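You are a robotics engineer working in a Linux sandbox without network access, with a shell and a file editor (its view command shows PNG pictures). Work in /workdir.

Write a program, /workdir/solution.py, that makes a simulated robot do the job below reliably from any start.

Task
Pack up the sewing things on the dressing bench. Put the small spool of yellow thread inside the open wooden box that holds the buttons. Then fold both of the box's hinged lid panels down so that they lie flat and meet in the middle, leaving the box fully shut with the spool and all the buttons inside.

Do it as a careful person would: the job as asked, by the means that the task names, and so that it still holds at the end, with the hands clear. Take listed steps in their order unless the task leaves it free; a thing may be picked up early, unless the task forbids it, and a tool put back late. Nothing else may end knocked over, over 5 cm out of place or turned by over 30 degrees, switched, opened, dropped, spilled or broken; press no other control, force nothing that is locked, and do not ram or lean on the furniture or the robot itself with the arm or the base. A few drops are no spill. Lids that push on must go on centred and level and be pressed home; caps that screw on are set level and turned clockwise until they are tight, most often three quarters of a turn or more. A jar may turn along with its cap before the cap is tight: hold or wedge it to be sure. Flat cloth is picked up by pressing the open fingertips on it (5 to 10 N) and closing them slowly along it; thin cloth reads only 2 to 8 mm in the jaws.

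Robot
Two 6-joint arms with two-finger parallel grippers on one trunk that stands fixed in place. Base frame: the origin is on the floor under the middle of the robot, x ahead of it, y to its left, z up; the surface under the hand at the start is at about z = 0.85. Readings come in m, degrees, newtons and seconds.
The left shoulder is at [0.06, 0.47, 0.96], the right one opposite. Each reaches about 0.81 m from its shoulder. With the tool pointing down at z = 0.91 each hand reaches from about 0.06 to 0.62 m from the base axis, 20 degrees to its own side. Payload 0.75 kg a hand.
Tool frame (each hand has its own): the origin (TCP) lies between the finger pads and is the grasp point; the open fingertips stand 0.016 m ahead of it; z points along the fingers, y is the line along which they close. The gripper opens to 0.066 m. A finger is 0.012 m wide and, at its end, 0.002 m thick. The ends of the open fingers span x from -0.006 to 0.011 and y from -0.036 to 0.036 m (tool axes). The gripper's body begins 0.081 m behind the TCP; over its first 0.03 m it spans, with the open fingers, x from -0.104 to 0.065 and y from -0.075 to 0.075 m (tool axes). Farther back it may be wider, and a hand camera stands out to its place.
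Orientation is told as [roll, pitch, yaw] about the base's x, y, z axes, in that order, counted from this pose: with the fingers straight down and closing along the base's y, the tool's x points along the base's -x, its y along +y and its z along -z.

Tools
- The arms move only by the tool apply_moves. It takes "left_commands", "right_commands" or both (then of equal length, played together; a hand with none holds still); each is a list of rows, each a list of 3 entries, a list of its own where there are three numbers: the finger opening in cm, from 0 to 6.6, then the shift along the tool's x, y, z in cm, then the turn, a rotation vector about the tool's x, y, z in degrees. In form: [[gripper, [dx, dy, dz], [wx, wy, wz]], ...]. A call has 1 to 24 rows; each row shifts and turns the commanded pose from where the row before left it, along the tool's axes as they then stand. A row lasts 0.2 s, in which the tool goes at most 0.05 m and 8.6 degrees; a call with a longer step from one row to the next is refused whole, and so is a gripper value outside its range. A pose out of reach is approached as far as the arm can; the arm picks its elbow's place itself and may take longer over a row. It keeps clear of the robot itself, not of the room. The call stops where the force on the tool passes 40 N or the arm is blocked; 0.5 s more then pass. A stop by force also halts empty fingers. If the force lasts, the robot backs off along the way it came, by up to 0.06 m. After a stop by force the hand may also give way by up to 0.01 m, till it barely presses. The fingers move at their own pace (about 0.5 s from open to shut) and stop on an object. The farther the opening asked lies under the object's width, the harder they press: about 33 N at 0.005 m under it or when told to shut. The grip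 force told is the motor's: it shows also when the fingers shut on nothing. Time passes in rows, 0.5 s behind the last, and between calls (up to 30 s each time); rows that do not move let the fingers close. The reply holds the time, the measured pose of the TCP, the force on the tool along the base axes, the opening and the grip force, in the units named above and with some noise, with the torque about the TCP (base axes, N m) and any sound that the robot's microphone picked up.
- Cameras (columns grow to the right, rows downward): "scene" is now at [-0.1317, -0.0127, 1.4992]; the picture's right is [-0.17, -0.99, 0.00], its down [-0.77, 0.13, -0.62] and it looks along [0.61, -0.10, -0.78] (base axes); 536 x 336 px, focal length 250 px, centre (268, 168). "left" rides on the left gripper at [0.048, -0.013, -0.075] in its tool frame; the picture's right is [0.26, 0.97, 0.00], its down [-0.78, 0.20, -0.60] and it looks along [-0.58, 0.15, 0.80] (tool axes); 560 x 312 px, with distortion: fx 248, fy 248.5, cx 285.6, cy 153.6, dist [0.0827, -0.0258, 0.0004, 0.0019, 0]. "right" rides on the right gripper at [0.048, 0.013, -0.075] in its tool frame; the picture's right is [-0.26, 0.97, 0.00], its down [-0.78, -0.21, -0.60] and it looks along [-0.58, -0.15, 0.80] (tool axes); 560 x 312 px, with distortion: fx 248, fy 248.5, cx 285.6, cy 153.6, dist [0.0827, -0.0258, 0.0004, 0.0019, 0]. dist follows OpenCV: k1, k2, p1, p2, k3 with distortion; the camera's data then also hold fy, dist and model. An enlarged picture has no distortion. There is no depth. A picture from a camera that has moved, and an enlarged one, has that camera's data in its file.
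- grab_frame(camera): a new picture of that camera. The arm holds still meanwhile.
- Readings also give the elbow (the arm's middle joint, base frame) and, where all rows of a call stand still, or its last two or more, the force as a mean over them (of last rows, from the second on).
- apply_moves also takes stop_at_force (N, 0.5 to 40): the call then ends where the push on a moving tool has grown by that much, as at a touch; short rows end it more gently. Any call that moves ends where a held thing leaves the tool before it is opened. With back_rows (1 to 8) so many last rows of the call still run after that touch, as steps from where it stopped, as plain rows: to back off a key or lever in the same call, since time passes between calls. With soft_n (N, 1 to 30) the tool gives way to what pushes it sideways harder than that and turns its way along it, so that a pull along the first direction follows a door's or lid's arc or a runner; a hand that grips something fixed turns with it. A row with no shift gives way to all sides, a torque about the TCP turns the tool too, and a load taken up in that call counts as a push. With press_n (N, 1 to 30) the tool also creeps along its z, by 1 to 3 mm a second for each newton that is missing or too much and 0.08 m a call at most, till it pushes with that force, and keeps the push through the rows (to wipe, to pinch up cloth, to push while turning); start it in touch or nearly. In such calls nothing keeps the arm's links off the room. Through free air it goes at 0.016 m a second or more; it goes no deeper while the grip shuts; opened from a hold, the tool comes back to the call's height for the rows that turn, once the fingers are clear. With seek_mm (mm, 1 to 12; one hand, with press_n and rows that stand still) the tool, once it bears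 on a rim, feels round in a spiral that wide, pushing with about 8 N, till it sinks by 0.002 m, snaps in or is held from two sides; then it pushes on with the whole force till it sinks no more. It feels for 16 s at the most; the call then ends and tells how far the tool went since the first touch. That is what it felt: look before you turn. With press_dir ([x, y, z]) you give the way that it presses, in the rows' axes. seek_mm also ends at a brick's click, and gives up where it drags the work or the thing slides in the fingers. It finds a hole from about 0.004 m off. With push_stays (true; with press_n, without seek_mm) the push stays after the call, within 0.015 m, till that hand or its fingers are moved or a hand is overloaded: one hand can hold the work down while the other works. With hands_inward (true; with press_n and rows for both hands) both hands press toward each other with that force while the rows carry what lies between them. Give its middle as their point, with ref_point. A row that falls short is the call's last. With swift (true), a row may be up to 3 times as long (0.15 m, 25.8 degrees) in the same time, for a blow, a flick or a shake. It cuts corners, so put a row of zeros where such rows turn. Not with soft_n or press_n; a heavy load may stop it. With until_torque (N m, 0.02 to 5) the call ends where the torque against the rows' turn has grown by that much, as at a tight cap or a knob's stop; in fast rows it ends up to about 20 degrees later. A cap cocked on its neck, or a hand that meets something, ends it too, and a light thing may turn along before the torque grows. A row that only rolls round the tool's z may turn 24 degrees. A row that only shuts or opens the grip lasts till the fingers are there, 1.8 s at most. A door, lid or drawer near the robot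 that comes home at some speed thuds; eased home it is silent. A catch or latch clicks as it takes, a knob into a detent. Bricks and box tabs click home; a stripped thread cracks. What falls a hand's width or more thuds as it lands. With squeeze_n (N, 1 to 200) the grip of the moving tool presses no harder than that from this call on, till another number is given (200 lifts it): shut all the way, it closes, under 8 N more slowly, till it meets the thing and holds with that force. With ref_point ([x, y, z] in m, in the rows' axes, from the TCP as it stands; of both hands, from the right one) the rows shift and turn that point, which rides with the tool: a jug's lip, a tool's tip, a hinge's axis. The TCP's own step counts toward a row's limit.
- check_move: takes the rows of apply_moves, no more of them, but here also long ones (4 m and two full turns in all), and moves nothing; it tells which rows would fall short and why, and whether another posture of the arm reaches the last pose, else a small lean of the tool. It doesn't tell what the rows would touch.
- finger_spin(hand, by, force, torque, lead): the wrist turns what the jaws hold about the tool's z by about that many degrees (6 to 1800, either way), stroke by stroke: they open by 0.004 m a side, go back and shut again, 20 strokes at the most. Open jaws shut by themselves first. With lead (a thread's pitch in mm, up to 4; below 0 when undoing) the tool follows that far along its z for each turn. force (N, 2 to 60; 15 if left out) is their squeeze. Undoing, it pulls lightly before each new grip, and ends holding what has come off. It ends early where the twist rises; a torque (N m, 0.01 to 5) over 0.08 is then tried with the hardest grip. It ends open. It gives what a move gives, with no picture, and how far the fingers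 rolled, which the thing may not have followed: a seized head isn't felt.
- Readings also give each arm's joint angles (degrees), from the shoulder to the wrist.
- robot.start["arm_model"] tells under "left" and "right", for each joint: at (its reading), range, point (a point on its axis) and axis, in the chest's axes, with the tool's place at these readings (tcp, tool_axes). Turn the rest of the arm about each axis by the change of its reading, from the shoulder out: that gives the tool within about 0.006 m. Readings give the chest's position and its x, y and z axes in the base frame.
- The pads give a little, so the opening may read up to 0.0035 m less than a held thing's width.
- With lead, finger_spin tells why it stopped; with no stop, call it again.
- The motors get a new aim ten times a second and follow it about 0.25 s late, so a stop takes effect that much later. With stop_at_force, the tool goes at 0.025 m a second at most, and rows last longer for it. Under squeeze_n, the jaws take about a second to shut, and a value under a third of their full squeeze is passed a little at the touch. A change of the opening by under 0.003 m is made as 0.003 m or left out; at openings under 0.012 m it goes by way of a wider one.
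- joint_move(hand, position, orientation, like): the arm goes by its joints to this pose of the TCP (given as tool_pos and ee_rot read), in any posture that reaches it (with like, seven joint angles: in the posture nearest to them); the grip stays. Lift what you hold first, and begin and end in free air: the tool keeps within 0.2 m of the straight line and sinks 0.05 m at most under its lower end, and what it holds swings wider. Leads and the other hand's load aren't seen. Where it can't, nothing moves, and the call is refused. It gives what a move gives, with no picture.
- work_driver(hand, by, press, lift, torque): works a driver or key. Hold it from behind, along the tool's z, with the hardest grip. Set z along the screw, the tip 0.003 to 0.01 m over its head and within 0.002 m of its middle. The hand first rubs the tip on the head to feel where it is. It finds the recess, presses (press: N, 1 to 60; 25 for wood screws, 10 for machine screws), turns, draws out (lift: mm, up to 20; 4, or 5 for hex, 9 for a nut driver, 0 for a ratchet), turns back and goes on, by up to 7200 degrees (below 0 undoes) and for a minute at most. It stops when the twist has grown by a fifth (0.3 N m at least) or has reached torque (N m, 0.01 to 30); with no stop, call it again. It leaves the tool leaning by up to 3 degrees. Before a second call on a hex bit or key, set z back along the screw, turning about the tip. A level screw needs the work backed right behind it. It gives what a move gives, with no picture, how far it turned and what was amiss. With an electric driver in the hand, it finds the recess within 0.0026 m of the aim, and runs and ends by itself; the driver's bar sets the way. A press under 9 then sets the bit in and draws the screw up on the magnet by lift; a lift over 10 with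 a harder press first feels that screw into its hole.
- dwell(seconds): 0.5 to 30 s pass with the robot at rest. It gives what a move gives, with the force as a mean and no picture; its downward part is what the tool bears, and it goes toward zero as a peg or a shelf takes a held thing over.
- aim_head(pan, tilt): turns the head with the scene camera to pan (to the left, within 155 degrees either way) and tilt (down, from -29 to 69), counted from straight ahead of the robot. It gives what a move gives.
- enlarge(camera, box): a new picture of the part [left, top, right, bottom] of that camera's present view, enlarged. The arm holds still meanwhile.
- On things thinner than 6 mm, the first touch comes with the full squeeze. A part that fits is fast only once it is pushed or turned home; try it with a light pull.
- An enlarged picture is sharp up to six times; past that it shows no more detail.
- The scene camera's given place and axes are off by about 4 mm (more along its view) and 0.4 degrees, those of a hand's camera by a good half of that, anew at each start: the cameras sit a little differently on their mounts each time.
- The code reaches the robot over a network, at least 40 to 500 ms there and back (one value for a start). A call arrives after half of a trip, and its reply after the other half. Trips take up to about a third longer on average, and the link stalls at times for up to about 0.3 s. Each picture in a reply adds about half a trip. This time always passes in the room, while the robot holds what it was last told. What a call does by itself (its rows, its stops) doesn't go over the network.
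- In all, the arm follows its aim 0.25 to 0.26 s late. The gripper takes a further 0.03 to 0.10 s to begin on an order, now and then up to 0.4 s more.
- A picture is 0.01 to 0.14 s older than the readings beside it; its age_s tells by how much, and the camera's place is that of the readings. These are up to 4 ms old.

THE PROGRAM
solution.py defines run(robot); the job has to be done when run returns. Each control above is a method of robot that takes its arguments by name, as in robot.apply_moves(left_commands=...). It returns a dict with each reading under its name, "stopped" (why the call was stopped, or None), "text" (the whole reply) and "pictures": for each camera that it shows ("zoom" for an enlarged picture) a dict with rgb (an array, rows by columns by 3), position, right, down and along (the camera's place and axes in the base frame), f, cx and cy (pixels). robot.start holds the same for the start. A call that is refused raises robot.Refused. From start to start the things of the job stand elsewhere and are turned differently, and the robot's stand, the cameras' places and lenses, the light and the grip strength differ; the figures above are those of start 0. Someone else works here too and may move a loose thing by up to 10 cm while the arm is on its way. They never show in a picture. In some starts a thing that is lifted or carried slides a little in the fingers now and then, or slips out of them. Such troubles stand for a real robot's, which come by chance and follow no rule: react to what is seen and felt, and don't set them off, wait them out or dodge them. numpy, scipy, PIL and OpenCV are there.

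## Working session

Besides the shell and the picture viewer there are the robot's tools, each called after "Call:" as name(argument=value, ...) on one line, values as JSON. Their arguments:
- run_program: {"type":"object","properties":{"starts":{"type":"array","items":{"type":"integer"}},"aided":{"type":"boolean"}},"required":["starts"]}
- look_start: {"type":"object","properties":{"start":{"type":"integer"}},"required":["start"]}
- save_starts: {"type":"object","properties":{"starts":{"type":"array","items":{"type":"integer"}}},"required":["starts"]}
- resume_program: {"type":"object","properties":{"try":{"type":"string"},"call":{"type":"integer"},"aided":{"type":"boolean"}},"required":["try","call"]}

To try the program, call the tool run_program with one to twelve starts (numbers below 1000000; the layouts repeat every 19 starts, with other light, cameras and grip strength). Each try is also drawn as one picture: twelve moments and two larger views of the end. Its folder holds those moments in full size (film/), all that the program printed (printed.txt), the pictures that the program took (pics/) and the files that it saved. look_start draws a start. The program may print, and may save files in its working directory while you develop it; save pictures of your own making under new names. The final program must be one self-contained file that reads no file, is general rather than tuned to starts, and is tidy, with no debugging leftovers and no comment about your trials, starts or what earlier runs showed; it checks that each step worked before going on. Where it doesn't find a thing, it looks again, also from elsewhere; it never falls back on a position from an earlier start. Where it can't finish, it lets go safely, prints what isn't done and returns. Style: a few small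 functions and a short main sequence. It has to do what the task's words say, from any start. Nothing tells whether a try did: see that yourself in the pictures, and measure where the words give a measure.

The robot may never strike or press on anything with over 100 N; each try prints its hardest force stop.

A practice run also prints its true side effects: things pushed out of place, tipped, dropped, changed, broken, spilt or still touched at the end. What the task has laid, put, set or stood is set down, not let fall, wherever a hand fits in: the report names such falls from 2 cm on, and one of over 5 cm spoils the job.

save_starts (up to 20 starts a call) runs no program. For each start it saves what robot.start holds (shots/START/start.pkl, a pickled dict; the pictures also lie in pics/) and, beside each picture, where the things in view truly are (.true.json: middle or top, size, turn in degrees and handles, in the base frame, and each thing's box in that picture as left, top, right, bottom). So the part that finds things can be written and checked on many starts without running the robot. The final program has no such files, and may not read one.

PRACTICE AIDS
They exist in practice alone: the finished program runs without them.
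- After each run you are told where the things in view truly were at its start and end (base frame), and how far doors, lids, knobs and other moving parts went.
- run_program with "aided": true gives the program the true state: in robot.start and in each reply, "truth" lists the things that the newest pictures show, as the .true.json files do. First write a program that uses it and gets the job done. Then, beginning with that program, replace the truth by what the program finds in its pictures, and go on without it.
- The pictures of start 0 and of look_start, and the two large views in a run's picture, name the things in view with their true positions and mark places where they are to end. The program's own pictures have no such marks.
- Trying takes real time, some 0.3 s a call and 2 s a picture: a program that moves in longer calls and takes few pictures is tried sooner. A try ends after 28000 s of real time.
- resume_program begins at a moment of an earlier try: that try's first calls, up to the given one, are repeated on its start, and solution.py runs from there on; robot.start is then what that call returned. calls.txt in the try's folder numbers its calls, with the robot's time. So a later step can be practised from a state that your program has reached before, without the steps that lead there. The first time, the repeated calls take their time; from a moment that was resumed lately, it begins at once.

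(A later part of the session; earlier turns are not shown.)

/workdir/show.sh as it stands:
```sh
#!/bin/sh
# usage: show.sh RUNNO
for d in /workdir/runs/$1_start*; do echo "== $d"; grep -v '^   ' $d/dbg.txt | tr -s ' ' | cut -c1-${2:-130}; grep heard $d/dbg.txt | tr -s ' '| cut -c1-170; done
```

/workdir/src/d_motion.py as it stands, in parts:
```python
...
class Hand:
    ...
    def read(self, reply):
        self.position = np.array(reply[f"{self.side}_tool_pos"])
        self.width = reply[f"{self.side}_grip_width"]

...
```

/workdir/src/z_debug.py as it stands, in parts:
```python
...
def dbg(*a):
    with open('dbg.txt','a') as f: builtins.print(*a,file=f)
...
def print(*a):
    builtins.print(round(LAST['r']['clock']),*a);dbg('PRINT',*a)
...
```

Call:
run_program(starts=[100,102,104,106,107,108,109,110,111,112,113,117], aided=true)

```text
start 100: the program ran to its end; ended at 155 s after 84 calls; force stops 0; side effects: none; picture: runs/013_start100/film.png
truly, at the start (base frame, m): thread spool middle [0.369, -0.445, 0.872], turned -22.0 degrees; button box middle [0.3, 0.006, 0.885], turned -42.0 degrees; button box left lid middle [0.193, 0.103, 0.984], turned to 100.0 degrees (shut 0.0, open 100.0); button box right lid middle [0.407, -0.092, 0.984], turned to 100.0 degrees (shut 0.0, open 100.0); coat button middle [0.353, -0.07, 0.858], turned 138.0 degrees; coat button middle [0.387, -0.033, 0.858], turned 138.0 degrees; coat button middle [0.353, -0.016, 0.858], turned 138.0 degrees; coat button middle [0.266, -0.004, 0.858], turned 138.0 degrees; coat button middle [0.3, 0.033, 0.858], turned 138.0 degrees; coat button middle [0.247, 0.028, 0.858], turned 138.0 degrees; soother middle [0.517, -0.258, 0.863], turned -110.0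 degrees; comb middle [0.52, -0.115, 0.852], turned -92.0 degrees; small heated roller middle [0.525, 0.45, 0.88], turned 180.0 degrees; coat button middle [0.28, 0.064, 0.858], turned 138.0 degrees; cleaning tablet middle [0.49, 0.359, 0.853], turned 180.0 degrees; press-on nail middle [0.52, -0.333, 0.867], turned -90.0 degrees
truly, at the end (base frame, m): button box middle [0.3, 0.006, 0.885], turned -42.0 degrees; button box left lid middle [0.252, 0.05, 0.924], turned to -0.0 degrees (shut 0.0, open 100.0); button box right lid middle [0.348, -0.038, 0.924], turned to -0.0 degrees (shut 0.0, open 100.0); gel brush middle [0.495, -0.498, 0.855], turned -90.0 degrees; small heated roller middle [0.525, 0.45, 0.88], turned 180.0 degrees; make-up mirror glass middle [0.545, -0.7, 1.035], turned to 0.0 degrees (shut 0.0, open 40.0); press-on nail middle [0.52, -0.397, 0.867], turned -90.0 degrees; cleaning tablet middle [0.49, 0.359, 0.853], turned 180.0 degrees; press-on nail middle [0.52, -0.381, 0.867], turned -90.0 degrees; small heated roller middle [0.545, 0.395, 0.88], turned 180.0 degrees; press-on nail middle [0.52, -0.365, 0.867], turned -90.0 degrees; press-on nail middle [0.52, -0.349, 0.867], turned -90.0 degrees; press-on nail stand middle [0.52, -0.365, 0.858], turned -90.0 degrees; cleaning tablet middle [0.498, 0.327, 0.853], turned 180.0 degrees; press-on nail middle [0.52, -0.333, 0.867], turned -90.0 degrees; cleaning tablet middle [0.49, 0.295, 0.853], turned 180.0 degrees
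truly, parts that move: button box left lid turns from 0 (shut) to 100 (open) degrees: 100 at the start, -0 to 100 on the way, -0 at the end; button box right lid turns from 0 (shut) to 100 (open) degrees: 100 at the start, -0 to 100 on the way, -0 at the end; make-up mirror glass turns from 0 (shut) to 40 (open) degrees: 0 at the start, 0 to 0 on the way, 0 at the end; teeth drawer slides from 0 (shut) to 380 (open) mm: 0 at the start, 0 to 0 on the way, 0 at the end; make-up drawer slides from 0 (shut) to 380 (open) mm: 0 at the start, 0 to 0 on the way, 0 at the end
153 Done: the spool is in the box and both lids are shut.

start 102: the program ran to its end; ended at 152 s after 82 calls; force stops 0; side effects: none; picture: runs/013_start102/film.png
truly, at the start (base frame, m): thread spool middle [0.417, -0.288, 0.872], turned -146.0 degrees; button box middle [0.348, 0.006, 0.885], turned 68.0 degrees; button box left lid middle [0.295, -0.128, 0.984], turned to 100.0 degrees (shut 0.0, open 100.0); button box right lid middle [0.401, 0.14, 0.984], turned to 100.0 degrees (shut 0.0, open 100.0); coat button middle [0.327, 0.034, 0.858], turned -112.0 degrees; coat button middle [0.353, 0.101, 0.858], turned -112.0 degrees; coat button middle [0.349, 0.063, 0.858], turned -112.0 degrees; coat button middle [0.343, -0.089, 0.858], turned -112.0 degrees; coat button middle [0.323, -0.003, 0.858], turned -112.0 degrees; coat button middle [0.296, -0.07, 0.858], turned -112.0 degrees; coat button middle [0.373, 0.015, 0.858], turned -112.0 degrees; coat button middle [0.4, 0.082, 0.858], turned -112.0 degrees; coat button middle [0.3, -0.033, 0.858], turned -112.0 degrees; coat button middle [0.396, 0.045, 0.858], turned -112.0 degrees; coat button middle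 [0.347, -0.052, 0.858], turned -112.0 degrees; coat button middle [0.369, -0.022, 0.858], turned -112.0 degrees
truly, at the end (base frame, m): button box middle [0.348, 0.006, 0.885], turned 68.0 degrees; button box left lid middle [0.324, -0.054, 0.924], turned to -0.0 degrees (shut 0.0, open 100.0); button box right lid middle [0.372, 0.066, 0.924], turned to -0.0 degrees (shut 0.0, open 100.0); gel brush middle [0.545, -0.498, 0.855], turned -90.0 degrees; small heated roller middle [0.575, 0.45, 0.88], turned 180.0 degrees; make-up mirror glass middle [0.595, -0.7, 1.035], turned to 0.0 degrees (shut 0.0, open 40.0); press-on nail middle [0.57, -0.397, 0.867], turned -90.0 degrees; press-on nail middle [0.57, -0.381, 0.867], turned -90.0 degrees; cleaning tablet middle [0.54, 0.359, 0.853], turned 180.0 degrees; press-on nail middle [0.57, -0.365, 0.867], turned -90.0 degrees; press-on nail middle [0.57, -0.349, 0.867], turned -90.0 degrees; press-on nail stand middle [0.57, -0.365, 0.858], turned -90.0 degrees; press-on nail middle [0.57, -0.333, 0.867], turned -90.0 degrees; small heated roller middle [0.595, 0.395, 0.88], turned 180.0 degrees; cleaning tablet middle [0.548, 0.327, 0.853], turned 180.0 degrees; cleaning tablet middle [0.54, 0.295, 0.853], turned 180.0 degrees
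truly, parts that move: button box left lid turns from 0 (shut) to 100 (open) degrees: 100 at the start, -0 to 100 on the way, -0 at the end; button box right lid turns from 0 (shut) to 100 (open) degrees: 100 at the start, -0 to 100 on the way, -0 at the end; make-up mirror glass turns from 0 (shut) to 40 (open) degrees: 0 at the start, 0 to 0 on the way, 0 at the end; teeth drawer slides from 0 (shut) to 380 (open) mm: 0 at the start, 0 to 0 on the way, 0 at the end; straightener jaw turns from 0 (shut) to 11 (open) degrees: 11 at the start, 11 to 11 on the way, 11 at the end
150 Done: the spool is in the box and both lids are shut.

start 104: the program ran to its end; ended at 125 s after 75 calls; force stops 0; side effects: none; picture: runs/013_start104/film.png
truly, at the start (base frame, m): thread spool middle [0.376, -0.425, 0.872], turned 171.0 degrees; button box middle [0.317, -0.011, 0.885], turned 115.0 degrees; button box left lid middle [0.377, -0.142, 0.984], turned to 100.0 degrees (shut 0.0, open 100.0); button box right lid middle [0.257, 0.12, 0.984], turned to 100.0 degrees (shut 0.0, open 100.0); coat button middle [0.298, 0.079, 0.858], turned -65.0 degrees; coat button middle [0.252, 0.058, 0.858], turned -65.0 degrees; coat button middle [0.276, 0.03, 0.858], turned -65.0 degrees; coat button middle [0.322, 0.051, 0.858], turned -65.0 degrees; coat button middle [0.336, -0.101, 0.858], turned -65.0 degrees; coat button middle [0.328, 0.014, 0.858], turned -65.0 degrees; coat button middle [0.282, -0.007, 0.858], turned -65.0 degrees; coat button middle [0.312, -0.073, 0.858], turned -65.0 degrees; coat button middle [0.382, -0.08, 0.858], turned -65.0 degrees; coat button middle [0.306, -0.036, 0.858], turned -65.0 degrees; coat button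 middle [0.352, -0.015, 0.858], turned -65.0 degrees; coat button middle [0.358, -0.052, 0.858], turned -65.0 degrees
truly, at the end (base frame, m): thread spool middle [0.313, -0.014, 0.88], turned -142.0 degrees; button box middle [0.317, -0.011, 0.885], turned 115.0 degrees; button box left lid middle [0.344, -0.07, 0.924], turned to -0.0 degrees (shut 0.0, open 100.0); button box right lid middle [0.29, 0.048, 0.924], turned to -0.0 degrees (shut 0.0, open 100.0); make-up mirror glass middle [0.545, -0.65, 1.035], turned to 0.0 degrees (shut 0.0, open 40.0); gel brush middle [0.495, -0.448, 0.855], turned -90.0 degrees; small heated roller middle [0.525, 0.5, 0.88], turned 180.0 degrees; cleaning tablet middle [0.49, 0.409, 0.853], turned -180.0 degrees; small heated roller middle [0.545, 0.445, 0.88], turned 180.0 degrees; cleaning tablet middle [0.498, 0.377, 0.853], turned -180.0 degrees; press-on nail middle [0.52, -0.347, 0.867], turned -90.0 degrees; cleaning tablet middle [0.49, 0.345, 0.853], turned -180.0 degrees; press-on nail middle [0.52, -0.331, 0.867], turned -90.0 degrees; press-on nail middle [0.52, -0.315, 0.867], turned -90.0 degrees; press-on nail stand middle [0.52, -0.315, 0.858], turned -90.0 degrees; press-on nail middle [0.52, -0.299, 0.867], turned -90.0 degrees
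truly, parts that move: button box left lid turns from 0 (shut) to 100 (open) degrees: 100 at the start, -0 to 100 on the way, -0 at the end; button box right lid turns from 0 (shut) to 100 (open) degrees: 100 at the start, -0 to 100 on the way, -0 at the end; make-up mirror glass turns from 0 (shut) to 40 (open) degrees: 0 at the start, 0 to 0 on the way, 0 at the end; teeth drawer slides from 0 (shut) to 380 (open) mm: 0 at the start, 0 to 0 on the way, 0 at the end
124 Done: the spool is in the box and both lids are shut.

start 106: the program ran to its end; ended at 146 s after 83 calls; force stops 0; side effects: none; picture: runs/013_start106/film.png
truly, at the start (base frame, m): thread spool middle [0.457, -0.327, 0.872], turned -78.0 degrees; button box middle [0.324, 0.09, 0.885], turned 173.0 degrees; button box left lid middle [0.468, 0.073, 0.984], turned to 100.0 degrees (shut 0.0, open 100.0); button box right lid middle [0.18, 0.107, 0.984], turned to 100.0 degrees (shut 0.0, open 100.0); coat button middle [0.308, 0.112, 0.858], turned -7.0 degrees; coat button middle [0.345, 0.118, 0.858], turned -7.0 degrees; coat button middle [0.38, 0.104, 0.858], turned -7.0 degrees; coat button middle [0.34, 0.068, 0.858], turned -7.0 degrees; coat button middle [0.303, 0.062, 0.858], turned -7.0 degrees; coat button middle [0.417, 0.109, 0.858], turned -7.0 degrees; coat button middle [0.374, 0.054, 0.858], turned -7.0 degrees; coat button middle [0.411, 0.06, 0.858], turned -7.0 degrees; brooch middle [0.513, 0.158, 0.858], turned 180.0 degrees; bangle middle [0.535, 0.228, 0.86], turned 180.0 degrees; trinket dish middle [0.535, 0.2, 0.857], turned -90.0 degrees; soother middle [0.517, -0.158, 0.863], turned -110.0 degrees
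truly, at the end (base frame, m): button box middle [0.324, 0.09, 0.885], turned 173.0 degrees; button box left lid middle [0.389, 0.082, 0.924], turned to -0.0 degrees (shut 0.0, open 100.0); button box right lid middle [0.26, 0.097, 0.924], turned to -0.0 degrees (shut 0.0, open 100.0); make-up mirror glass middle [0.545, -0.6, 1.035], turned to 0.0 degrees (shut 0.0, open 40.0); cleaning tablet middle [0.49, 0.459, 0.853], turned -180.0 degrees; cleaning tablet middle [0.498, 0.427, 0.853], turned -180.0 degrees; cleaning tablet middle [0.49, 0.395, 0.853], turned -180.0 degrees; small heated roller middle [0.525, 0.55, 0.88], turned 180.0 degrees; gel brush middle [0.495, -0.398, 0.855], turned -90.0 degrees; small heated roller middle [0.545, 0.495, 0.88], turned 180.0 degrees; make-up mirror button middle [0.51, -0.594, 0.869], slid to -0.0 (shut 0.0, open 0.003); lit make-up mirror middle [0.545, -0.6, 0.943], turned -100.0 degrees; soaking beaker middle [0.555, 0.325, 0.893], turned -180.0 degrees; nail gel pot lid middle [0.565, -0.465, 0.854], turned -180.0 degrees; press-on nail middle [0.52, -0.297, 0.867], turned -90.0 degrees; press-on nail middle [0.52, -0.281, 0.867], turned -90.0 degrees
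truly, parts that move: button box left lid turns from 0 (shut) to 100 (open) degrees: 100 at the start, -0 to 100 on the way, -0 at the end; button box right lid turns from 0 (shut) to 100 (open) degrees: 100 at the start, -0 to 100 on the way, -0 at the end; make-up mirror glass turns from 0 (shut) to 40 (open) degrees: 0 at the start, 0 to 0 on the way, 0 at the end; teeth drawer slides from 0 (shut) to 380 (open) mm: 0 at the start, 0 to 0 on the way, 0 at the end; ultrasonic cleaner start button slides from 0 (shut) to 3 (open) mm: -0 at the start, -0 to -0 on the way, -0 at the end; ultrasonic cleaner lid turns from 0 (shut) to 95 (open) degrees: -0 at the start, -0 to -0 on the way, -0 at the end; make-up mirror button slides from 0 (shut) to 3 (open) mm: -0 at the start, -0 to -0 on the way, -0 at the end
145 Done: the spool is in the box and both lids are shut.

start 107: the program ran to its end; ended at 116 s after 79 calls; force stops 0; side effects: none; picture: runs/013_start107/film.png
truly, at the start (base frame, m): thread spool middle [0.335, -0.392, 0.872], turned 19.0 degrees; button box middle [0.363, -0.096, 0.885], turned 85.0 degrees; button box left lid middle [0.349, -0.24, 0.984], turned to 100.0 degrees (shut 0.0, open 100.0); button box right lid middle [0.377, 0.048, 0.984], turned to 100.0 degrees (shut 0.0, open 100.0); coat button middle [0.335, -0.184, 0.858], turned -95.0 degrees; coat button middle [0.384, -0.188, 0.858], turned -95.0 degrees; coat button middle [0.378, -0.152, 0.858], turned -95.0 degrees; coat button middle [0.341, -0.112, 0.858], turned -95.0 degrees; coat button middle [0.391, -0.117, 0.858], turned -95.0 degrees; press-on nail middle [0.52, -0.283, 0.867], turned -90.0 degrees; press-on nail middle [0.52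, -0.299, 0.867], turned -90.0 degrees; press-on nail middle [0.52, -0.315, 0.867], turned -90.0 degrees; press-on nail middle [0.52, -0.331, 0.867], turned -90.0 degrees; soother middle [0.517, -0.208, 0.863], turned -110.0 degrees; press-on nail middle [0.52, -0.347, 0.867], turned -90.0 degrees; press-on nail stand middle [0.52, -0.315, 0.858], turned -90.0 degrees
truly, at the end (base frame, m): thread spool middle [0.385, -0.095, 0.881], turned 23.0 degrees; button box middle [0.363, -0.096, 0.885], turned 85.0 degrees; button box left lid middle [0.357, -0.16, 0.924], turned to -0.0 degrees (shut 0.0, open 100.0); button box right lid middle [0.369, -0.031, 0.924], turned to -0.0 degrees (shut 0.0, open 100.0); make-up mirror glass middle [0.545, -0.65, 1.035], turned to 0.0 degrees (shut 0.0, open 40.0); gel brush middle [0.495, -0.448, 0.855], turned -90.0 degrees; small heated roller middle [0.525, 0.5, 0.88], turned 180.0 degrees; cleaning tablet middle [0.49, 0.409, 0.853], turned -180.0 degrees; cleaning tablet middle [0.498, 0.377, 0.853], turned -180.0 degrees; small heated roller middle [0.545, 0.445, 0.88], turned 180.0 degrees; cleaning tablet middle [0.49, 0.345, 0.853], turned -180.0 degrees; press-on nail middle [0.52, -0.347, 0.867], turned -90.0 degrees; press-on nail middle [0.52, -0.331, 0.867], turned -90.0 degrees; press-on nail middle [0.52, -0.315, 0.867], turned -90.0 degrees; press-on nail stand middle [0.52, -0.315, 0.858], turned -90.0 degrees; press-on nail middle [0.52, -0.299, 0.867], turned -90.0 degrees
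truly, parts that move: button box left lid turns from 0 (shut) to 100 (open) degrees: 100 at the start, -0 to 100 on the way, -0 at the end; button box right lid turns from 0 (shut) to 100 (open) degrees: 100 at the start, -0 to 100 on the way, -0 at the end; make-up mirror glass turns from 0 (shut) to 40 (open) degrees: 0 at the start, 0 to 0 on the way, 0 at the end; teeth drawer slides from 0 (shut) to 380 (open) mm: 0 at the start, 0 to 0 on the way, 0 at the end
115 Done: the spool is in the box and both lids are shut.

start 108: the program ran to its end; ended at 122 s after 81 calls; force stops 0; side effects: none; picture: runs/013_start108/film.png
truly, at the start (base frame, m): thread spool middle [0.334, -0.36, 0.872], turned -144.0 degrees; button box middle [0.326, -0.086, 0.885], turned -83.0 degrees; button box left lid middle [0.309, 0.057, 0.984], turned to 100.0 degrees (shut 0.0, open 100.0); button box right lid middle [0.343, -0.23, 0.984], turned to 100.0 degrees (shut 0.0, open 100.0); press-on nail middle [0.52, -0.347, 0.867], turned -90.0 degrees; press-on nail middle [0.52, -0.331, 0.867], turned -90.0 degrees; coat button middle [0.317, -0.178, 0.858], turned 97.0 degrees; press-on nail middle [0.52, -0.315, 0.867], turned -90.0 degrees; gel brush middle [0.495, -0.448, 0.855], turned -90.0 degrees; press-on nail middle [0.52, -0.299, 0.867], turned -90.0 degrees; coat button middle [0.366, -0.172, 0.858], turned 97.0 degrees; press-on nail middle [0.52, -0.283, 0.867], turned -90.0 degrees; press-on nail stand middle [0.52, -0.315, 0.858], turned -90.0 degrees; coat button middle [0.303, -0.143, 0.858], turned 97.0 degrees; coat button middle [0.352, -0.137, 0.858], turned 97.0 degrees; small heated roller middle [0.525, 0.5, 0.88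], turned 180.0 degrees
truly, at the end (base frame, m): thread spool middle [0.337, -0.083, 0.88], turned -146.0 degrees; button box middle [0.326, -0.086, 0.885], turned -83.0 degrees; button box left lid middle [0.318, -0.022, 0.924], turned to -0.0 degrees (shut 0.0, open 100.0); button box right lid middle [0.334, -0.15, 0.924], turned to -0.0 degrees (shut 0.0, open 100.0); make-up mirror glass middle [0.545, -0.65, 1.035], turned to 0.0 degrees (shut 0.0, open 40.0); gel brush middle [0.495, -0.448, 0.855], turned -90.0 degrees; small heated roller middle [0.525, 0.5, 0.88], turned 180.0 degrees; cleaning tablet middle [0.49, 0.409, 0.853], turned 180.0 degrees; small heated roller middle [0.545, 0.445, 0.88], turned 180.0 degrees; cleaning tablet middle [0.498, 0.377, 0.853], turned 180.0 degrees; cleaning tablet middle [0.49, 0.345, 0.853], turned 180.0 degrees; press-on nail middle [0.52, -0.347, 0.867], turned -90.0 degrees; press-on nail middle [0.52, -0.331, 0.867], turned -90.0 degrees; press-on nail middle [0.52, -0.315, 0.867], turned -90.0 degrees; press-on nail stand middle [0.52, -0.315, 0.858], turned -90.0 degrees; press-on nail middle [0.52, -0.299, 0.867], turned -90.0 degrees
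truly, parts that move: button box left lid turns from 0 (shut) to 100 (open) degrees: 100 at the start, -0 to 100 on the way, -0 at the end; button box right lid turns from 0 (shut) to 100 (open) degrees: 100 at the start, -0 to 100 on the way, -0 at the end; make-up mirror glass turns from 0 (shut) to 40 (open) degrees: 0 at the start, 0 to 0 on the way, 0 at the end
122 Done: the spool is in the box and both lids are shut.

start 109: the program ran to its end; ended at 215 s after 131 calls; force stops 0; side effects: none; picture: runs/013_start109/film.png
truly, at the start (base frame, m): thread spool middle [0.39, -0.257, 0.872], turned 172.0 degrees; button box middle [0.36, 0.192, 0.885], turned -147.0 degrees; button box left lid middle [0.482, 0.27, 0.984], turned to 100.0 degrees (shut 0.0, open 100.0); button box right lid middle [0.238, 0.114, 0.984], turned to 100.0 degrees (shut 0.0, open 100.0); coat button middle [0.42, 0.266, 0.858], turned 33.0 degrees; make-up mirror glass middle [0.595, -0.5, 1.035], turned to 0.0 degrees (shut 0.0, open 40.0); coat button middle [0.395, 0.238, 0.858], turned 33.0 degrees; coat button middle [0.359, 0.227, 0.858], turned 32.0 degrees; coat button middle [0.447, 0.223, 0.858], turned 33.0 degrees; cleaning tablet middle [0.54, 0.495, 0.853], turned -180.0 degrees; soaking beaker middle [0.605, 0.425, 0.893], turned -180.0 degrees; coat button middle [0.422, 0.196, 0.858], turned 33.0 degrees; coat button middle [0.386, 0.185, 0.858], turned 33.0 degrees; cleaning tablet middle [0.548, 0.527, 0.853], turned -180.0 degrees; bangle middle [0.585, 0.328, 0.86], turned 180.0 degrees; cleaning tablet middle [0.54, 0.559, 0.853], turned -180.0 degrees
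truly, at the end (base frame, m): thread spool middle [0.398, 0.206, 0.88], turned -88.0 degrees; button box middle [0.36, 0.192, 0.885], turned -148.0 degrees; button box left lid middle [0.415, 0.227, 0.924], turned to -0.0 degrees (shut 0.0, open 100.0); button box right lid middle [0.306, 0.157, 0.924], turned to -0.0 degrees (shut 0.0, open 100.0); make-up mirror glass middle [0.595, -0.5, 1.035], turned to 0.0 degrees (shut 0.0, open 40.0); coat button middle [0.42, 0.265, 0.858], turned 32.0 degrees; coat button middle [0.359, 0.227, 0.858], turned 32.0 degrees; coat button middle [0.395, 0.238, 0.858], turned 32.0 degrees; cleaning tablet middle [0.54, 0.495, 0.853], turned -180.0 degrees; make-up mirror button middle [0.56, -0.494, 0.869], slid to -0.0 (shut 0.0, open 0.003); cleaning tablet middle [0.548, 0.527, 0.853], turned -180.0 degrees; cleaning tablet middle [0.54, 0.559, 0.853], turned -180.0 degrees; coat button middle [0.447, 0.223, 0.858], turned 32.0 degrees; soaking beaker middle [0.605, 0.425, 0.893], turned -180.0 degrees; lit make-up mirror middle [0.595, -0.5, 0.943], turned -100.0 degrees; coat button middle [0.387, 0.182, 0.858], turned 32.0 degrees
truly, parts that move: button box left lid turns from 0 (shut) to 100 (open) degrees: 100 at the start, -0 to 100 on the way, -0 at the end; button box right lid turns from 0 (shut) to 100 (open) degrees: 100 at the start, -0 to 100 on the way, -0 at the end; make-up mirror glass turns from 0 (shut) to 40 (open) degrees: 0 at the start, 0 to 0 on the way, 0 at the end; make-up mirror button slides from 0 (shut) to 3 (open) mm: -0 at the start, -0 to -0 on the way, -0 at the end; teeth drawer slides from 0 (shut) to 380 (open) mm: 0 at the start, 0 to 0 on the way, 0 at the end; soaps drawer slides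 from 0 (shut) to 380 (open) mm: 0 at the start, 0 to 0 on the way, 0 at the end; make-up drawer slides from 0 (shut) to 380 (open) mm: 0 at the start, 0 to 0 on the way, 0 at the end
14 Starting over: the spool is not where it was seen.
214 Done: the spool is in the box and both lids are shut.

start 110: the program ran to its end; ended at 141 s after 93 calls; force stops 0; side effects: none; picture: runs/013_start110/film.png
truly, at the start (base frame, m): thread spool middle [0.444, -0.14, 0.872], turned 31.0 degrees; button box middle [0.344, 0.099, 0.885], turned 4.0 degrees; button box left lid middle [0.2, 0.09, 0.984], turned to 100.0 degrees (shut 0.0, open 100.0); button box right lid middle [0.488, 0.108, 0.984], turned to 100.0 degrees (shut 0.0, open 100.0); coat button middle [0.288, 0.125, 0.858], turned -176.0 degrees; coat button middle [0.325, 0.118, 0.858], turned -176.0 degrees; coat button middle [0.36, 0.13, 0.858], turned -176.0 degrees; coat button middle [0.291, 0.076, 0.858], turned -176.0 degrees; coat button middle [0.397, 0.122, 0.858], turned -176.0 degrees; coat button middle [0.328, 0.068, 0.858], turned -176.0 degrees; coat button middle [0.363, 0.08, 0.858], turned -176.0 degrees; coat button middle [0.432, 0.135, 0.858], turned -176.0 degrees; coat button middle [0.4, 0.073, 0.858], turned -176.0 degrees; coat button middle [0.435, 0.085, 0.858], turned -176.0 degrees; make-up mirror glass middle [0.595, -0.6, 1.035], turned to 0.0 degrees (shut 0.0, open 40.0); bangle middle [0.585, 0.228, 0.86], turned 180.0 degrees
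truly, at the end (base frame, m): thread spool middle [0.345, 0.097, 0.878], turned 50.0 degrees; button box middle [0.344, 0.099, 0.885], turned 4.0 degrees; button box left lid middle [0.28, 0.095, 0.924], turned to -0.0 degrees (shut 0.0, open 100.0); button box right lid middle [0.409, 0.103, 0.924], turned to -0.0 degrees (shut 0.0, open 100.0); make-up mirror glass middle [0.595, -0.6, 1.035], turned to 0.0 degrees (shut 0.0, open 40.0); cleaning tablet middle [0.54, 0.459, 0.853], turned -180.0 degrees; cleaning tablet middle [0.54, 0.395, 0.853], turned -180.0 degrees; cleaning tablet middle [0.548, 0.427, 0.853], turned -180.0 degrees; small heated roller middle [0.575, 0.55, 0.88], turned 180.0 degrees; gel brush middle [0.545, -0.398, 0.855], turned -90.0 degrees; small heated roller middle [0.595, 0.495, 0.88], turned 180.0 degrees; make-up mirror button middle [0.56, -0.594, 0.869], slid to -0.0 (shut 0.0, open 0.003); soaking beaker middle [0.605, 0.325, 0.893], turned -180.0 degrees; press-on nail middle [0.57, -0.297, 0.867], turned -90.0 degrees; lit make-up mirror middle [0.595, -0.6, 0.943], turned -100.0 degrees; mouth guard middle [0.618, 0.418, 0.855], turned -120.0 degrees
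truly, parts that move: button box left lid turns from 0 (shut) to 100 (open) degrees: 100 at the start, -0 to 100 on the way, -0 at the end; button box right lid turns from 0 (shut) to 100 (open) degrees: 100 at the start, -0 to 100 on the way, -0 at the end; make-up mirror glass turns from 0 (shut) to 40 (open) degrees: 0 at the start, 0 to 0 on the way, 0 at the end; make-up mirror button slides from 0 (shut) to 3 (open) mm: -0 at the start, -0 to -0 on the way, -0 at the end; teeth drawer slides from 0 (shut) to 380 (open) mm: 0 at the start, 0 to 0 on the way, 0 at the end; ultrasonic cleaner start button slides from 0 (shut) to 3 (open) mm: -0 at the start, -0 to -0 on the way, -0 at the end; ultrasonic cleaner lid turns from 0 (shut) to 95 (open) degrees: -0 at the start, -0 to -0 on the way, -0 at the end
141 Done: the spool is in the box and both lids are shut.

start 111: the program ran to its end; ended at 141 s after 97 calls; force stops 0; side effects: none; picture: runs/013_start111/film.png
truly, at the start (base frame, m): thread spool middle [0.3, -0.347, 0.872], turned -159.0 degrees; button box middle [0.335, -0.111, 0.885], turned -81.0 degrees; button box left lid middle [0.312, 0.032, 0.984], turned to 100.0 degrees (shut 0.0, open 100.0); button box right lid middle [0.358, -0.254, 0.984], turned to 100.0 degrees (shut 0.0, open 100.0); coat button middle [0.33, -0.203, 0.858], turned 99.0 degrees; coat button middle [0.379, -0.195, 0.858], turned 99.0 degrees; coat button middle [0.363, -0.161, 0.858], turned 99.0 degrees; coat button middle [0.367, -0.124, 0.858], turned 99.0 degrees; coat button middle [0.302, -0.098, 0.858], turned 99.0 degrees; soother middle [0.517, -0.258, 0.863], turned -110.0 degrees; coat button middle [0.352, -0.09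, 0.858], turned 99.0 degrees; press-on nail middle [0.52, -0.333, 0.867], turned -90.0 degrees; press-on nail middle [0.52, -0.349, 0.867], turned -90.0 degrees; press-on nail middle [0.52, -0.365, 0.867], turned -90.0 degrees; press-on nail middle [0.52, -0.381, 0.867], turned -90.0 degrees; coat button middle [0.307, -0.061, 0.858], turned 99.0 degrees
truly, at the end (base frame, m): thread spool middle [0.343, -0.111, 0.878], turned -141.0 degrees; button box middle [0.335, -0.111, 0.885], turned -81.0 degrees; button box left lid middle [0.324, -0.046, 0.924], turned to -0.0 degrees (shut 0.0, open 100.0); button box right lid middle [0.345, -0.175, 0.924], turned to -0.0 degrees (shut 0.0, open 100.0); gel brush middle [0.495, -0.498, 0.855], turned -90.0 degrees; small heated roller middle [0.525, 0.45, 0.88], turned 180.0 degrees; make-up mirror glass middle [0.545, -0.7, 1.035], turned to 0.0 degrees (shut 0.0, open 40.0); press-on nail middle [0.52, -0.397, 0.867], turned -90.0 degrees; press-on nail middle [0.52, -0.381, 0.867], turned -90.0 degrees; small heated roller middle [0.545, 0.395, 0.88], turned 180.0 degrees; press-on nail middle [0.52, -0.365, 0.867], turned -90.0 degrees; press-on nail middle [0.52, -0.349, 0.867], turned -90.0 degrees; press-on nail stand middle [0.52, -0.365, 0.858], turned -90.0 degrees; cleaning tablet middle [0.498, 0.327, 0.853], turned 180.0 degrees; press-on nail middle [0.52, -0.333, 0.867], turned -90.0 degrees; cleaning tablet middle [0.49, 0.295, 0.853], turned 180.0 degrees
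truly, parts that move: button box left lid turns from 0 (shut) to 100 (open) degrees: 100 at the start, -0 to 100 on the way, -0 at the end; button box right lid turns from 0 (shut) to 100 (open) degrees: 100 at the start, -0 to 100 on the way, -0 at the end; make-up mirror glass turns from 0 (shut) to 40 (open) degrees: 0 at the start, 0 to 0 on the way, 0 at the end; teeth drawer slides from 0 (shut) to 380 (open) mm: 0 at the start, 0 to 0 on the way, 0 at the end; straightener jaw turns from 0 (shut) to 11 (open) degrees: 11 at the start, 11 to 11 on the way, 11 at the end
14 Starting over: the spool is not where it was seen.
140 Done: the spool is in the box and both lids are shut.

start 112: the program ran to its end; ended at 164 s after 90 calls; force stops 0; side effects: none; picture: runs/013_start112/film.png
truly, at the start (base frame, m): thread spool middle [0.362, -0.276, 0.872], turned -59.0 degrees; button box middle [0.298, 0.039, 0.885], turned 102.0 degrees; button box left lid middle [0.328, -0.103, 0.984], turned to 100.0 degrees (shut 0.0, open 100.0); button box right lid middle [0.268, 0.18, 0.984], turned to 100.0 degrees (shut 0.0, open 100.0); coat button middle [0.267, 0.088, 0.858], turned -78.0 degrees; coat button middle [0.25, 0.121, 0.858], turned -78.0 degrees; coat button middle [0.299, 0.131, 0.858], turned -78.0 degrees; coat button middle [0.316, 0.098, 0.858], turned -78.0 degrees; coat button middle [0.265, 0.05, 0.858], turned -78.0 degrees; coat button middle [0.314, 0.061, 0.858], turned -78.0 degrees; coat button middle [0.297, -0.053, 0.858], turned -78.0 degrees; coat button middle [0.282, 0.017, 0.858], turned -78.0 degrees; coat button middle [0.28, -0.02, 0.858], turned -78.0 degrees; coat button middle [0.331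, 0.027, 0.858], turned -78.0 degrees; coat button middle [0.346, -0.043, 0.858], turned -78.0 degrees; coat button middle [0.329, -0.01, 0.858], turned -78.0 degrees
truly, at the end (base frame, m): button box middle [0.298, 0.039, 0.885], turned 102.0 degrees; button box left lid middle [0.311, -0.024, 0.924], turned to -0.0 degrees (shut 0.0, open 100.0); button box right lid middle [0.285, 0.102, 0.924], turned to -0.0 degrees (shut 0.0, open 100.0); make-up mirror glass middle [0.545, -0.65, 1.035], turned to 0.0 degrees (shut 0.0, open 40.0); small heated roller middle [0.525, 0.5, 0.88], turned 180.0 degrees; gel brush middle [0.495, -0.448, 0.855], turned -90.0 degrees; cleaning tablet middle [0.49, 0.409, 0.853], turned 180.0 degrees; small heated roller middle [0.545, 0.445, 0.88], turned 180.0 degrees; cleaning tablet middle [0.498, 0.377, 0.853], turned 180.0 degrees; cleaning tablet middle [0.49, 0.345, 0.853], turned 180.0 degrees; press-on nail middle [0.52, -0.347, 0.867], turned -90.0 degrees; press-on nail middle [0.52, -0.331, 0.867], turned -90.0 degrees; press-on nail middle [0.52, -0.315, 0.867], turned -90.0 degrees; press-on nail stand middle [0.52, -0.315, 0.858], turned -90.0 degrees; press-on nail middle [0.52, -0.299, 0.867], turned -90.0 degrees; nail gel pot lid middle [0.565, -0.515, 0.854], turned 180.0 degrees
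truly, parts that move: button box left lid turns from 0 (shut) to 100 (open) degrees: 100 at the start, -0 to 100 on the way, -0 at the end; button box right lid turns from 0 (shut) to 100 (open) degrees: 100 at the start, -0 to 100 on the way, -0 at the end; make-up mirror glass turns from 0 (shut) to 40 (open) degrees: 0 at the start, 0 to 0 on the way, 0 at the end; teeth drawer slides from 0 (shut) to 380 (open) mm: 0 at the start, 0 to 0 on the way, 0 at the end
163 Done: the spool is in the box and both lids are shut.

start 113: the program ran to its end; ended at 137 s after 87 calls; force stops 0; side effects: none; picture: runs/013_start113/film.png
truly, at the start (base frame, m): thread spool middle [0.352, -0.362, 0.872], turned 159.0 degrees; button box middle [0.353, -0.039, 0.885], turned 26.0 degrees; button box left lid middle [0.223, -0.102, 0.984], turned to 100.0 degrees (shut 0.0, open 100.0); button box right lid middle [0.483, 0.024, 0.984], turned to 100.0 degrees (shut 0.0, open 100.0); coat button middle [0.285, -0.105, 0.858], turned -154.0 degrees; coat button middle [0.313, -0.081, 0.858], turned -154.0 degrees; coat button middle [0.35, -0.074, 0.858], turned -154.0 degrees; coat button middle [0.378, -0.049, 0.858], turned -154.0 degrees; coat button middle [0.328, -0.029, 0.858], turned -154.0 degrees; coat button middle [0.356, -0.004, 0.858], turned -154.0 degrees; coat button middle [0.393, 0.003, 0.858], turned -154.0 degrees; coat button middle [0.421, 0.027, 0.858], turned -154.0 degrees; soother middle [0.567, -0.208, 0.863], turned -110.0 degrees; press-on nail middle [0.57, -0.283, 0.867], turned -90.0 degrees; small heated roller middle [0.575, 0.5, 0.88], turned 180.0 degrees; cleaning tablet middle [0.54, 0.409, 0.853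], turned -180.0 degrees
truly, at the end (base frame, m): button box middle [0.353, -0.039, 0.885], turned 26.0 degrees; button box left lid middle [0.295, -0.067, 0.924], turned to -0.0 degrees (shut 0.0, open 100.0); button box right lid middle [0.412, -0.011, 0.924], turned to -0.0 degrees (shut 0.0, open 100.0); make-up mirror glass middle [0.595, -0.65, 1.035], turned to 0.0 degrees (shut 0.0, open 40.0); gel brush middle [0.545, -0.448, 0.855], turned -90.0 degrees; cleaning tablet middle [0.54, 0.409, 0.853], turned -180.0 degrees; small heated roller middle [0.575, 0.5, 0.88], turned 180.0 degrees; cleaning tablet middle [0.548, 0.377, 0.853], turned -180.0 degrees; cleaning tablet middle [0.54, 0.345, 0.853], turned -180.0 degrees; small heated roller middle [0.595, 0.445, 0.88], turned 180.0 degrees; press-on nail middle [0.57, -0.347, 0.867], turned -90.0 degrees; press-on nail middle [0.57, -0.331, 0.867], turned -90.0 degrees; press-on nail middle [0.57, -0.315, 0.867], turned -90.0 degrees; press-on nail stand middle [0.57, -0.315, 0.858], turned -90.0 degrees; press-on nail middle [0.57, -0.299, 0.867], turned -90.0 degrees; press-on nail middle [0.57, -0.283, 0.867], turned -90.0 degrees
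truly, parts that move: button box left lid turns from 0 (shut) to 100 (open) degrees: 100 at the start, -0 to 100 on the way, -0 at the end; button box right lid turns from 0 (shut) to 100 (open) degrees: 100 at the start, -0 to 100 on the way, -0 at the end; make-up mirror glass turns from 0 (shut) to 40 (open) degrees: 0 at the start, 0 to 0 on the way, 0 at the end; teeth drawer slides from 0 (shut) to 380 (open) mm: 0 at the start, 0 to 0 on the way, 0 at the end; make-up drawer slides from 0 (shut) to 380 (open) mm: 0 at the start, 0 to 0 on the way, 0 at the end; ultrasonic cleaner start button slides from 0 (shut) to 3 (open) mm: -0 at the start, -0 to -0 on the way, -0 at the end
136 Done: the spool is in the box and both lids are shut.

start 117: the program ran to its end; ended at 196 s after 131 calls; force stops 0; side effects: none; picture: runs/013_start117/film.png
truly, at the start (base frame, m): thread spool middle [0.409, -0.287, 0.872], turned 140.0 degrees; button box middle [0.411, 0.175, 0.885], turned 162.0 degrees; button box left lid middle [0.548, 0.13, 0.984], turned to 100.0 degrees (shut 0.0, open 100.0); button box right lid middle [0.274, 0.22, 0.984], turned to 100.0 degrees (shut 0.0, open 100.0); coat button middle [0.316, 0.174, 0.858], turned -18.0 degrees; coat button middle [0.332, 0.222, 0.858], turned -18.0 degrees; coat button middle [0.353, 0.173, 0.858], turned -18.0 degrees; coat button middle [0.369, 0.22, 0.858], turned -18.0 degrees; coat button middle [0.385, 0.152, 0.858], turned -18.0 degrees; coat button middle [0.4, 0.2, 0.858], turned -18.0 degrees; coat button middle [0.422, 0.15, 0.858], turned -18.0 degrees; coat button middle [0.437, 0.198, 0.858], turned -18.0 degrees; coat button middle [0.453, 0.13, 0.858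], turned -18.0 degrees; coat button middle [0.469, 0.177, 0.858], turned -18.0 degrees; coat button middle [0.49, 0.128, 0.858], turned -18.0 degrees; coat button middle [0.506, 0.176, 0.858], turned -18.0 degrees
truly, at the end (base frame, m): thread spool middle [0.414, 0.171, 0.88], turned 178.0 degrees; button box middle [0.411, 0.175, 0.885], turned 162.0 degrees; button box left lid middle [0.473, 0.155, 0.924], turned to -0.0 degrees (shut 0.0, open 100.0); button box right lid middle [0.35, 0.195, 0.924], turned to -0.0 degrees (shut 0.0, open 100.0); make-up mirror glass middle [0.645, -0.55, 1.035], turned to 0.0 degrees (shut 0.0, open 40.0); coat button middle [0.4, 0.199, 0.858], turned -18.0 degrees; coat button middle [0.316, 0.174, 0.858], turned -18.0 degrees; coat button middle [0.354, 0.172, 0.858], turned -18.0 degrees; cleaning tablet middle [0.59, 0.445, 0.853], turned -180.0 degrees; cleaning tablet middle [0.59, 0.509, 0.853], turned -180.0 degrees; coat button middle [0.438, 0.198, 0.858], turned -18.0 degrees; cleaning tablet middle [0.598, 0.477, 0.853], turned -180.0 degrees; coat button middle [0.385, 0.152, 0.858], turned -18.0 degrees; make-up mirror button middle [0.61, -0.544, 0.869], slid to -0.0 (shut 0.0, open 0.003); small heated roller middle [0.625, 0.6, 0.88], turned 180.0 degrees; coat button middle [0.469, 0.177, 0.858], turned -18.0 degrees
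truly, parts that move: button box left lid turns from 0 (shut) to 100 (open) degrees: 100 at the start, -0 to 100 on the way, -0 at the end; button box right lid turns from 0 (shut) to 100 (open) degrees: 100 at the start, -0 to 100 on the way, -0 at the end; make-up mirror glass turns from 0 (shut) to 40 (open) degrees: 0 at the start, 0 to 0 on the way, 0 at the end; make-up mirror button slides from 0 (shut) to 3 (open) mm: -0 at the start, -0 to -0 on the way, -0 at the end; teeth drawer slides from 0 (shut) to 380 (open) mm: 0 at the start, 0 to 0 on the way, 0 at the end; ultrasonic cleaner start button slides from 0 (shut) to 3 (open) mm: -0 at the start, -0 to -0 on the way, -0 at the end
195 Done: the spool is in the box and both lids are shut.
```

```bash
cd /workdir && cat > tsum.py <<'EOF'
import sys,glob,pickle,re,numpy as np
for d in sorted(sum((glob.glob(f'runs/{r}_start*') for r in sys.argv[1:]),[])):
    t=open(d+'/dbg.txt').read();L=pickle.load(open(d+'/log.pkl','rb'))
    sp=[T['thread spool'] for _,_,T in L if 'thread spool' in T];bx=[T['button box'] for _,_,T in L if 'button box' in T]
    uv=''
    if sp:
        o=np.array(sp[-1]['centre'])-bx[-1]['centre'];a=np.radians(bx[-1]['yaw']);uv='uv %d %d tilt %d boxmove %d'%(1e3*(o[0]*np.cos(a)+o[1]*np.sin(a)),1e3*(-o[0]*np.sin(a)+o[1]*np.cos(a)),sp[-1]['tilt'],1e3*np.linalg.norm(np.array(bx[0]['centre'])-bx[-1]['centre']))
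    f=lambda p:re.findall(p,t)
    print(d[14:],uv,'box',min(f(r' box ([\d.]+)'),default=None),'sp',' '.join(c[0]+o[1:4] for c,o in f(r' spool (\w+) ([\d.]+)')),'lid',[int(1e3*float(x)) for x in f(r'lid down (\S+)')],'set',[int(1e3*float(x.split()[-1])) for x in f(r'set down \[(.*?)\]')],'thud',len(f('thud')),'raised',[round(float(b)-float(a),3) for a,b in f(r'raised (\S+) (\S+)')],'chk',max([round(float(a)-float(b),2) for a,b in f(r'check (\S+) (\S+)')],default=None))
EOF
python3 tsum.py 013; ./show.sh 013 | sed -n '/start109/,/start110/p;/start111/,/start112/p' | grep 'spool\|plan\|PRINT' | cut -c1-120
```

```text
100 uv -1 7 tilt 9 boxmove 0 box 0.897 sp s.95 r.91 r.89 r.80 lid [0, 4] set [11] thud 0 raised [0.021] chk 0.01
102 uv -35 0 tilt 8 boxmove 0 box 0.872 sp s.97 r.90 r.94 r.89 lid [1, 0] set [3] thud 0 raised [0.014] chk 0.01
104 uv -1 4 tilt 9 boxmove 0 box 0.879 sp s.96 r.91 r.93 r.89 lid [-2, 4] set [11] thud 0 raised [0.024] chk 0.01
106 uv -36 -19 tilt 0 boxmove 0 box 0.914 sp s.94 r.96 r.94 r.93 lid [0, 0] set [3] thud 0 raised [0.006] chk 0.01
107 uv 2 -21 tilt 0 boxmove 0 box 0.89 sp s.94 r.90 r.93 r.91 lid [0, 2] set [3] thud 0 raised [0.026] chk 0.0
108 uv -1 11 tilt 10 boxmove 0 box 0.884 sp s.95 r.92 r.92 r.0 r.76 lid [2, 1] set [10] thud 0 raised [0.021] chk 0.01
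109 uv -39 8 tilt 8 boxmove 0 box 0.875 sp s.96 r.93 r.87 r.93 r.92 s.95 l.93 l.93 l.91 lid [1, 1] set [-11, 2] thud 0 raised [0.009] chk 0.01
110 uv 0 -2 tilt 0 boxmove 0 box 0.914 sp s.95 r.95 r.95 r.95 lid [-1, -1] set [-14] thud 0 raised [0.011] chk 0.01
111 uv 1 7 tilt 0 boxmove 0 box 0.87 sp s.97 s.97 r.91 r.94 r.89 lid [5, -1] set [-3] thud 0 raised [0.023] chk 0.0
112 uv -28 -6 tilt 7 boxmove 0 box 0.902 sp s.95 r.91 r.92 r.92 lid [0, -5] set [-1] thud 0 raised [0.03] chk 0.01
113 uv 4 0 tilt 0 boxmove 0 box 0.863 sp s.95 r.93 r.93 r.87 lid [0, 0] set [7] thud 0 raised [0.016] chk 0.01
117 uv -4 2 tilt 8 boxmove 0 box 0.888 sp s.96 r.92 r.93 r.94 s.97 l.90 l.92 l.61 s.92 lid [1, 1] set [-11, 0] thud 0 raised [0.002] chk 0.01
3.9 #3 spool scene 0.96 [ 0.388 -0.262 0.875 0. 0. 1. ] err [-2. -5. 3.] tilt 0 172.0
3.9 #3 plan right [ 0.388 -0.262 0.883 32.413 0. ] [ 0.395 -0.06 0.883 50.749 0. ]
13.7 #4 spool right 0.931 [ 0.353 -0.195 0.875 0. 0. 1. ] err [6. 7. 3.] tilt 0 172.0
PRINT Starting over: the spool is not where it was seen.
19.2 #6 plan right [ 0.353 -0.195 0.883 43.138 0. ] [ 0.395 -0.06 0.883 50.749 0. ]
28.1 #7 spool right 0.873 [ 0.343 -0.2 0.872 0. 0. 1. ] err [-4. 2. -0.] tilt 0 172.0
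30.7 #8 spool right 0.93 [ 0.345 -0.204 0.876 0. 0. 1. ] err [-2. -2. 4.] tilt 0 172.0
72.4 #10 spool right 0.92 [ 0.399 -0.05 0.868 0. 0. 1. ] err [-1. -1. -4.] tilt 0 170.0
78.9 #14 spool scene 0.956 [ 0.399 -0.054 0.875 0. 0. 1. ] err [-1. -5. 3.] tilt 0 170.0
78.9 #14 plan left [ 0.399 -0.054 0.883 -67.127 18. ] [ 0.39 0.206 0.889 31.365 18. ]
92.5 #15 spool left 0.934 [ 0.397 -0.048 0.88 0. 0. 1. ] err [-3. 1. 8.] tilt 0 170.0
95.9 #16 spool left 0.931 [ 0.398 -0.047 0.879 0. 0. 1. ] err [-2. 2. 7.] tilt 0 170.0
127.9 #18 spool left 0.912 [0.394 0.207 0.882 0. 0. 1. ] err [-4. 1. 2.] tilt 8 -88.0
PRINT Done: the spool is in the box and both lids are shut.
4.3 #3 spool scene 0.973 [ 0.302 -0.355 0.874 0. 0. 1. ] err [ 2. -8. 2.] tilt 0 -159.0
4.3 #3 plan right [ 0.302 -0.355 0.882 25.417 26. ] [ 0.326 -0.046 0.888 97.877 26. ]
PRINT Starting over: the spool is not where it was seen.
18.6 #8 spool scene 0.97 [ 0.249 -0.427 0.875 0. 0. 1. ] err [ 0. -7. 3.] tilt 0 -161.0
18.6 #8 plan right [ 0.249 -0.427 0.883 12.695 0. ] [ 0.337 -0.117 0.889 31.832 0. ]
25.0 #9 spool right 0.914 [ 0.249 -0.408 0.869 0. 0. 1. ] err [ 0. 12. -3.] tilt 0 -161.0
27.9 #10 spool right 0.942 [ 0.246 -0.415 0.874 0. 0. 1. ] err [-3. 5. 2.] tilt 0 -161.0
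60.8 #12 spool right 0.895 [ 0.337 -0.108 0.874 0. 0. 1. ] err [-6. 4. -4.] tilt 0 -141.0
PRINT Done: the spool is in the box and both lids are shut.
```

```bash
cd /workdir && for s in 110 109 100 108; do echo == $s; awk '/ check /{if(!d)p=1} p{print} /set down/{if(p){p=0;d=1}}' runs/013_start$s/dbg.txt | grep '^   ' | tr -d '[],' | awk '{printf "%s z%s lag%s w%s F%s | ",$1,$5,$11,$13,$17} END{print ""}'; done
```

```text
== 110
28.4 z0.933 lag-6. w0.0283 F-3.4 | 29.3 z0.934 lag-6. w0.0283 F-4.1 | 30.2 z0.934 lag-9. w0.0283 F5.3 | 31.0 z0.936 lag-13. w0.0283 F4.0 | 32.5 z0.912 lag-6. w0.0283 F-3.0 | 33.9 z0.909 lag-3. w0.0283 F5.2 | 35.3 z0.906 lag-4. w0.0283 F3.9 | 36.8 z0.903 lag-2. w0.0283 F3.9 | 38.2 z0.9 lag-3. w0.0283 F4.1 | 39.6 z0.897 lag-3. w0.0283 F3.8 | 41.1 z0.894 lag-2. w0.0283 F3.8 | 42.5 z0.891 lag-2. w0.0283 F5.6 | 44.0 z0.888 lag-1. w0.0283 F5.7 | 45.4 z0.885 lag-1. w0.0283 F11.7 | 46.8 z0.882 lag2. w0.0283 F11.4 | 48.3 z0.879 lag5. w0.0283 F15.0 | 49.7 z0.876 lag8. w0.0283 F15.2 | 51.1 z0.873 lag10. w0.0283 F17.6 | 52.6 z0.87 lag13. w0.028 F15.3 | 53.4 z0.873 lag10. w0.028 F5.1 | 54.9 z0.873 lag3. w0.0521 F1.0 | 
== 109
42.8 z0.927 lag0. w0.0275 F5.5 | 43.9 z0.922 lag-4. w0.0275 F4.7 | 44.9 z0.927 lag-10. w0.0275 F-4.1 | 46.0 z0.932 lag-8. w0.0275 F-4.5 | 47.6 z0.906 lag0. w0.0275 F5.2 | 49.3 z0.903 lag-1. w0.0275 F4.9 | 50.9 z0.9 lag-0. w0.0275 F4.7 | 52.5 z0.897 lag-1. w0.0275 F4.0 | 54.1 z0.894 lag1. w0.0275 F5.3 | 55.7 z0.891 lag-1. w0.0275 F4.9 | 57.3 z0.888 lag1. w0.0275 F5.0 | 58.9 z0.885 lag1. w0.0275 F7.3 | 60.5 z0.882 lag3. w0.0275 F13.2 | 62.3 z0.879 lag6. w0.0275 F16.9 | 63.8 z0.876 lag9. w0.0275 F16.8 | 65.5 z0.873 lag11. w0.0278 F18.3 | 67.1 z0.87 lag13. w0.0278 F18.5 | 68.1 z0.873 lag10. w0.0278 F15.2 | 69.8 z0.873 lag-1. w0.0515 F5.5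 | 
== 100
39.9 z0.922 lag7. w0.0279 F5.4 | 41.0 z0.92 lag2. w0.0279 F3.8 | 42.2 z0.925 lag-3. w0.0279 F-3.6 | 43.4 z0.931 lag1. w0.0279 F-4.7 | 45.1 z0.905 lag8. w0.0279 F5.7 | 46.9 z0.902 lag5. w0.0279 F4.5 | 48.6 z0.899 lag6. w0.0279 F5.2 | 50.4 z0.896 lag6. w0.0279 F7.4 | 52.2 z0.893 lag9. w0.0279 F13.8 | 54.0 z0.89 lag11. w0.0279 F16.0 | 55.1 z0.893 lag8. w0.0279 F10.6 | 56.9 z0.893 lag6. w0.0519 F5.1 | 
== 108
29.9 z0.923 lag4. w0.0275 F5.5 | 31.4 z0.897 lag4. w0.0275 F6.4 | 32.8 z0.894 lag5. w0.0275 F10.7 | 34.2 z0.891 lag8. w0.0275 F12.6 | 35.6 z0.888 lag10. w0.0275 F14.0 | 37.1 z0.885 lag12. w0.0274 F16.4 | 37.9 z0.888 lag9. w0.0274 F11.8 | 40.2 z0.888 lag9. w0.0525 F-1.8 | 
```

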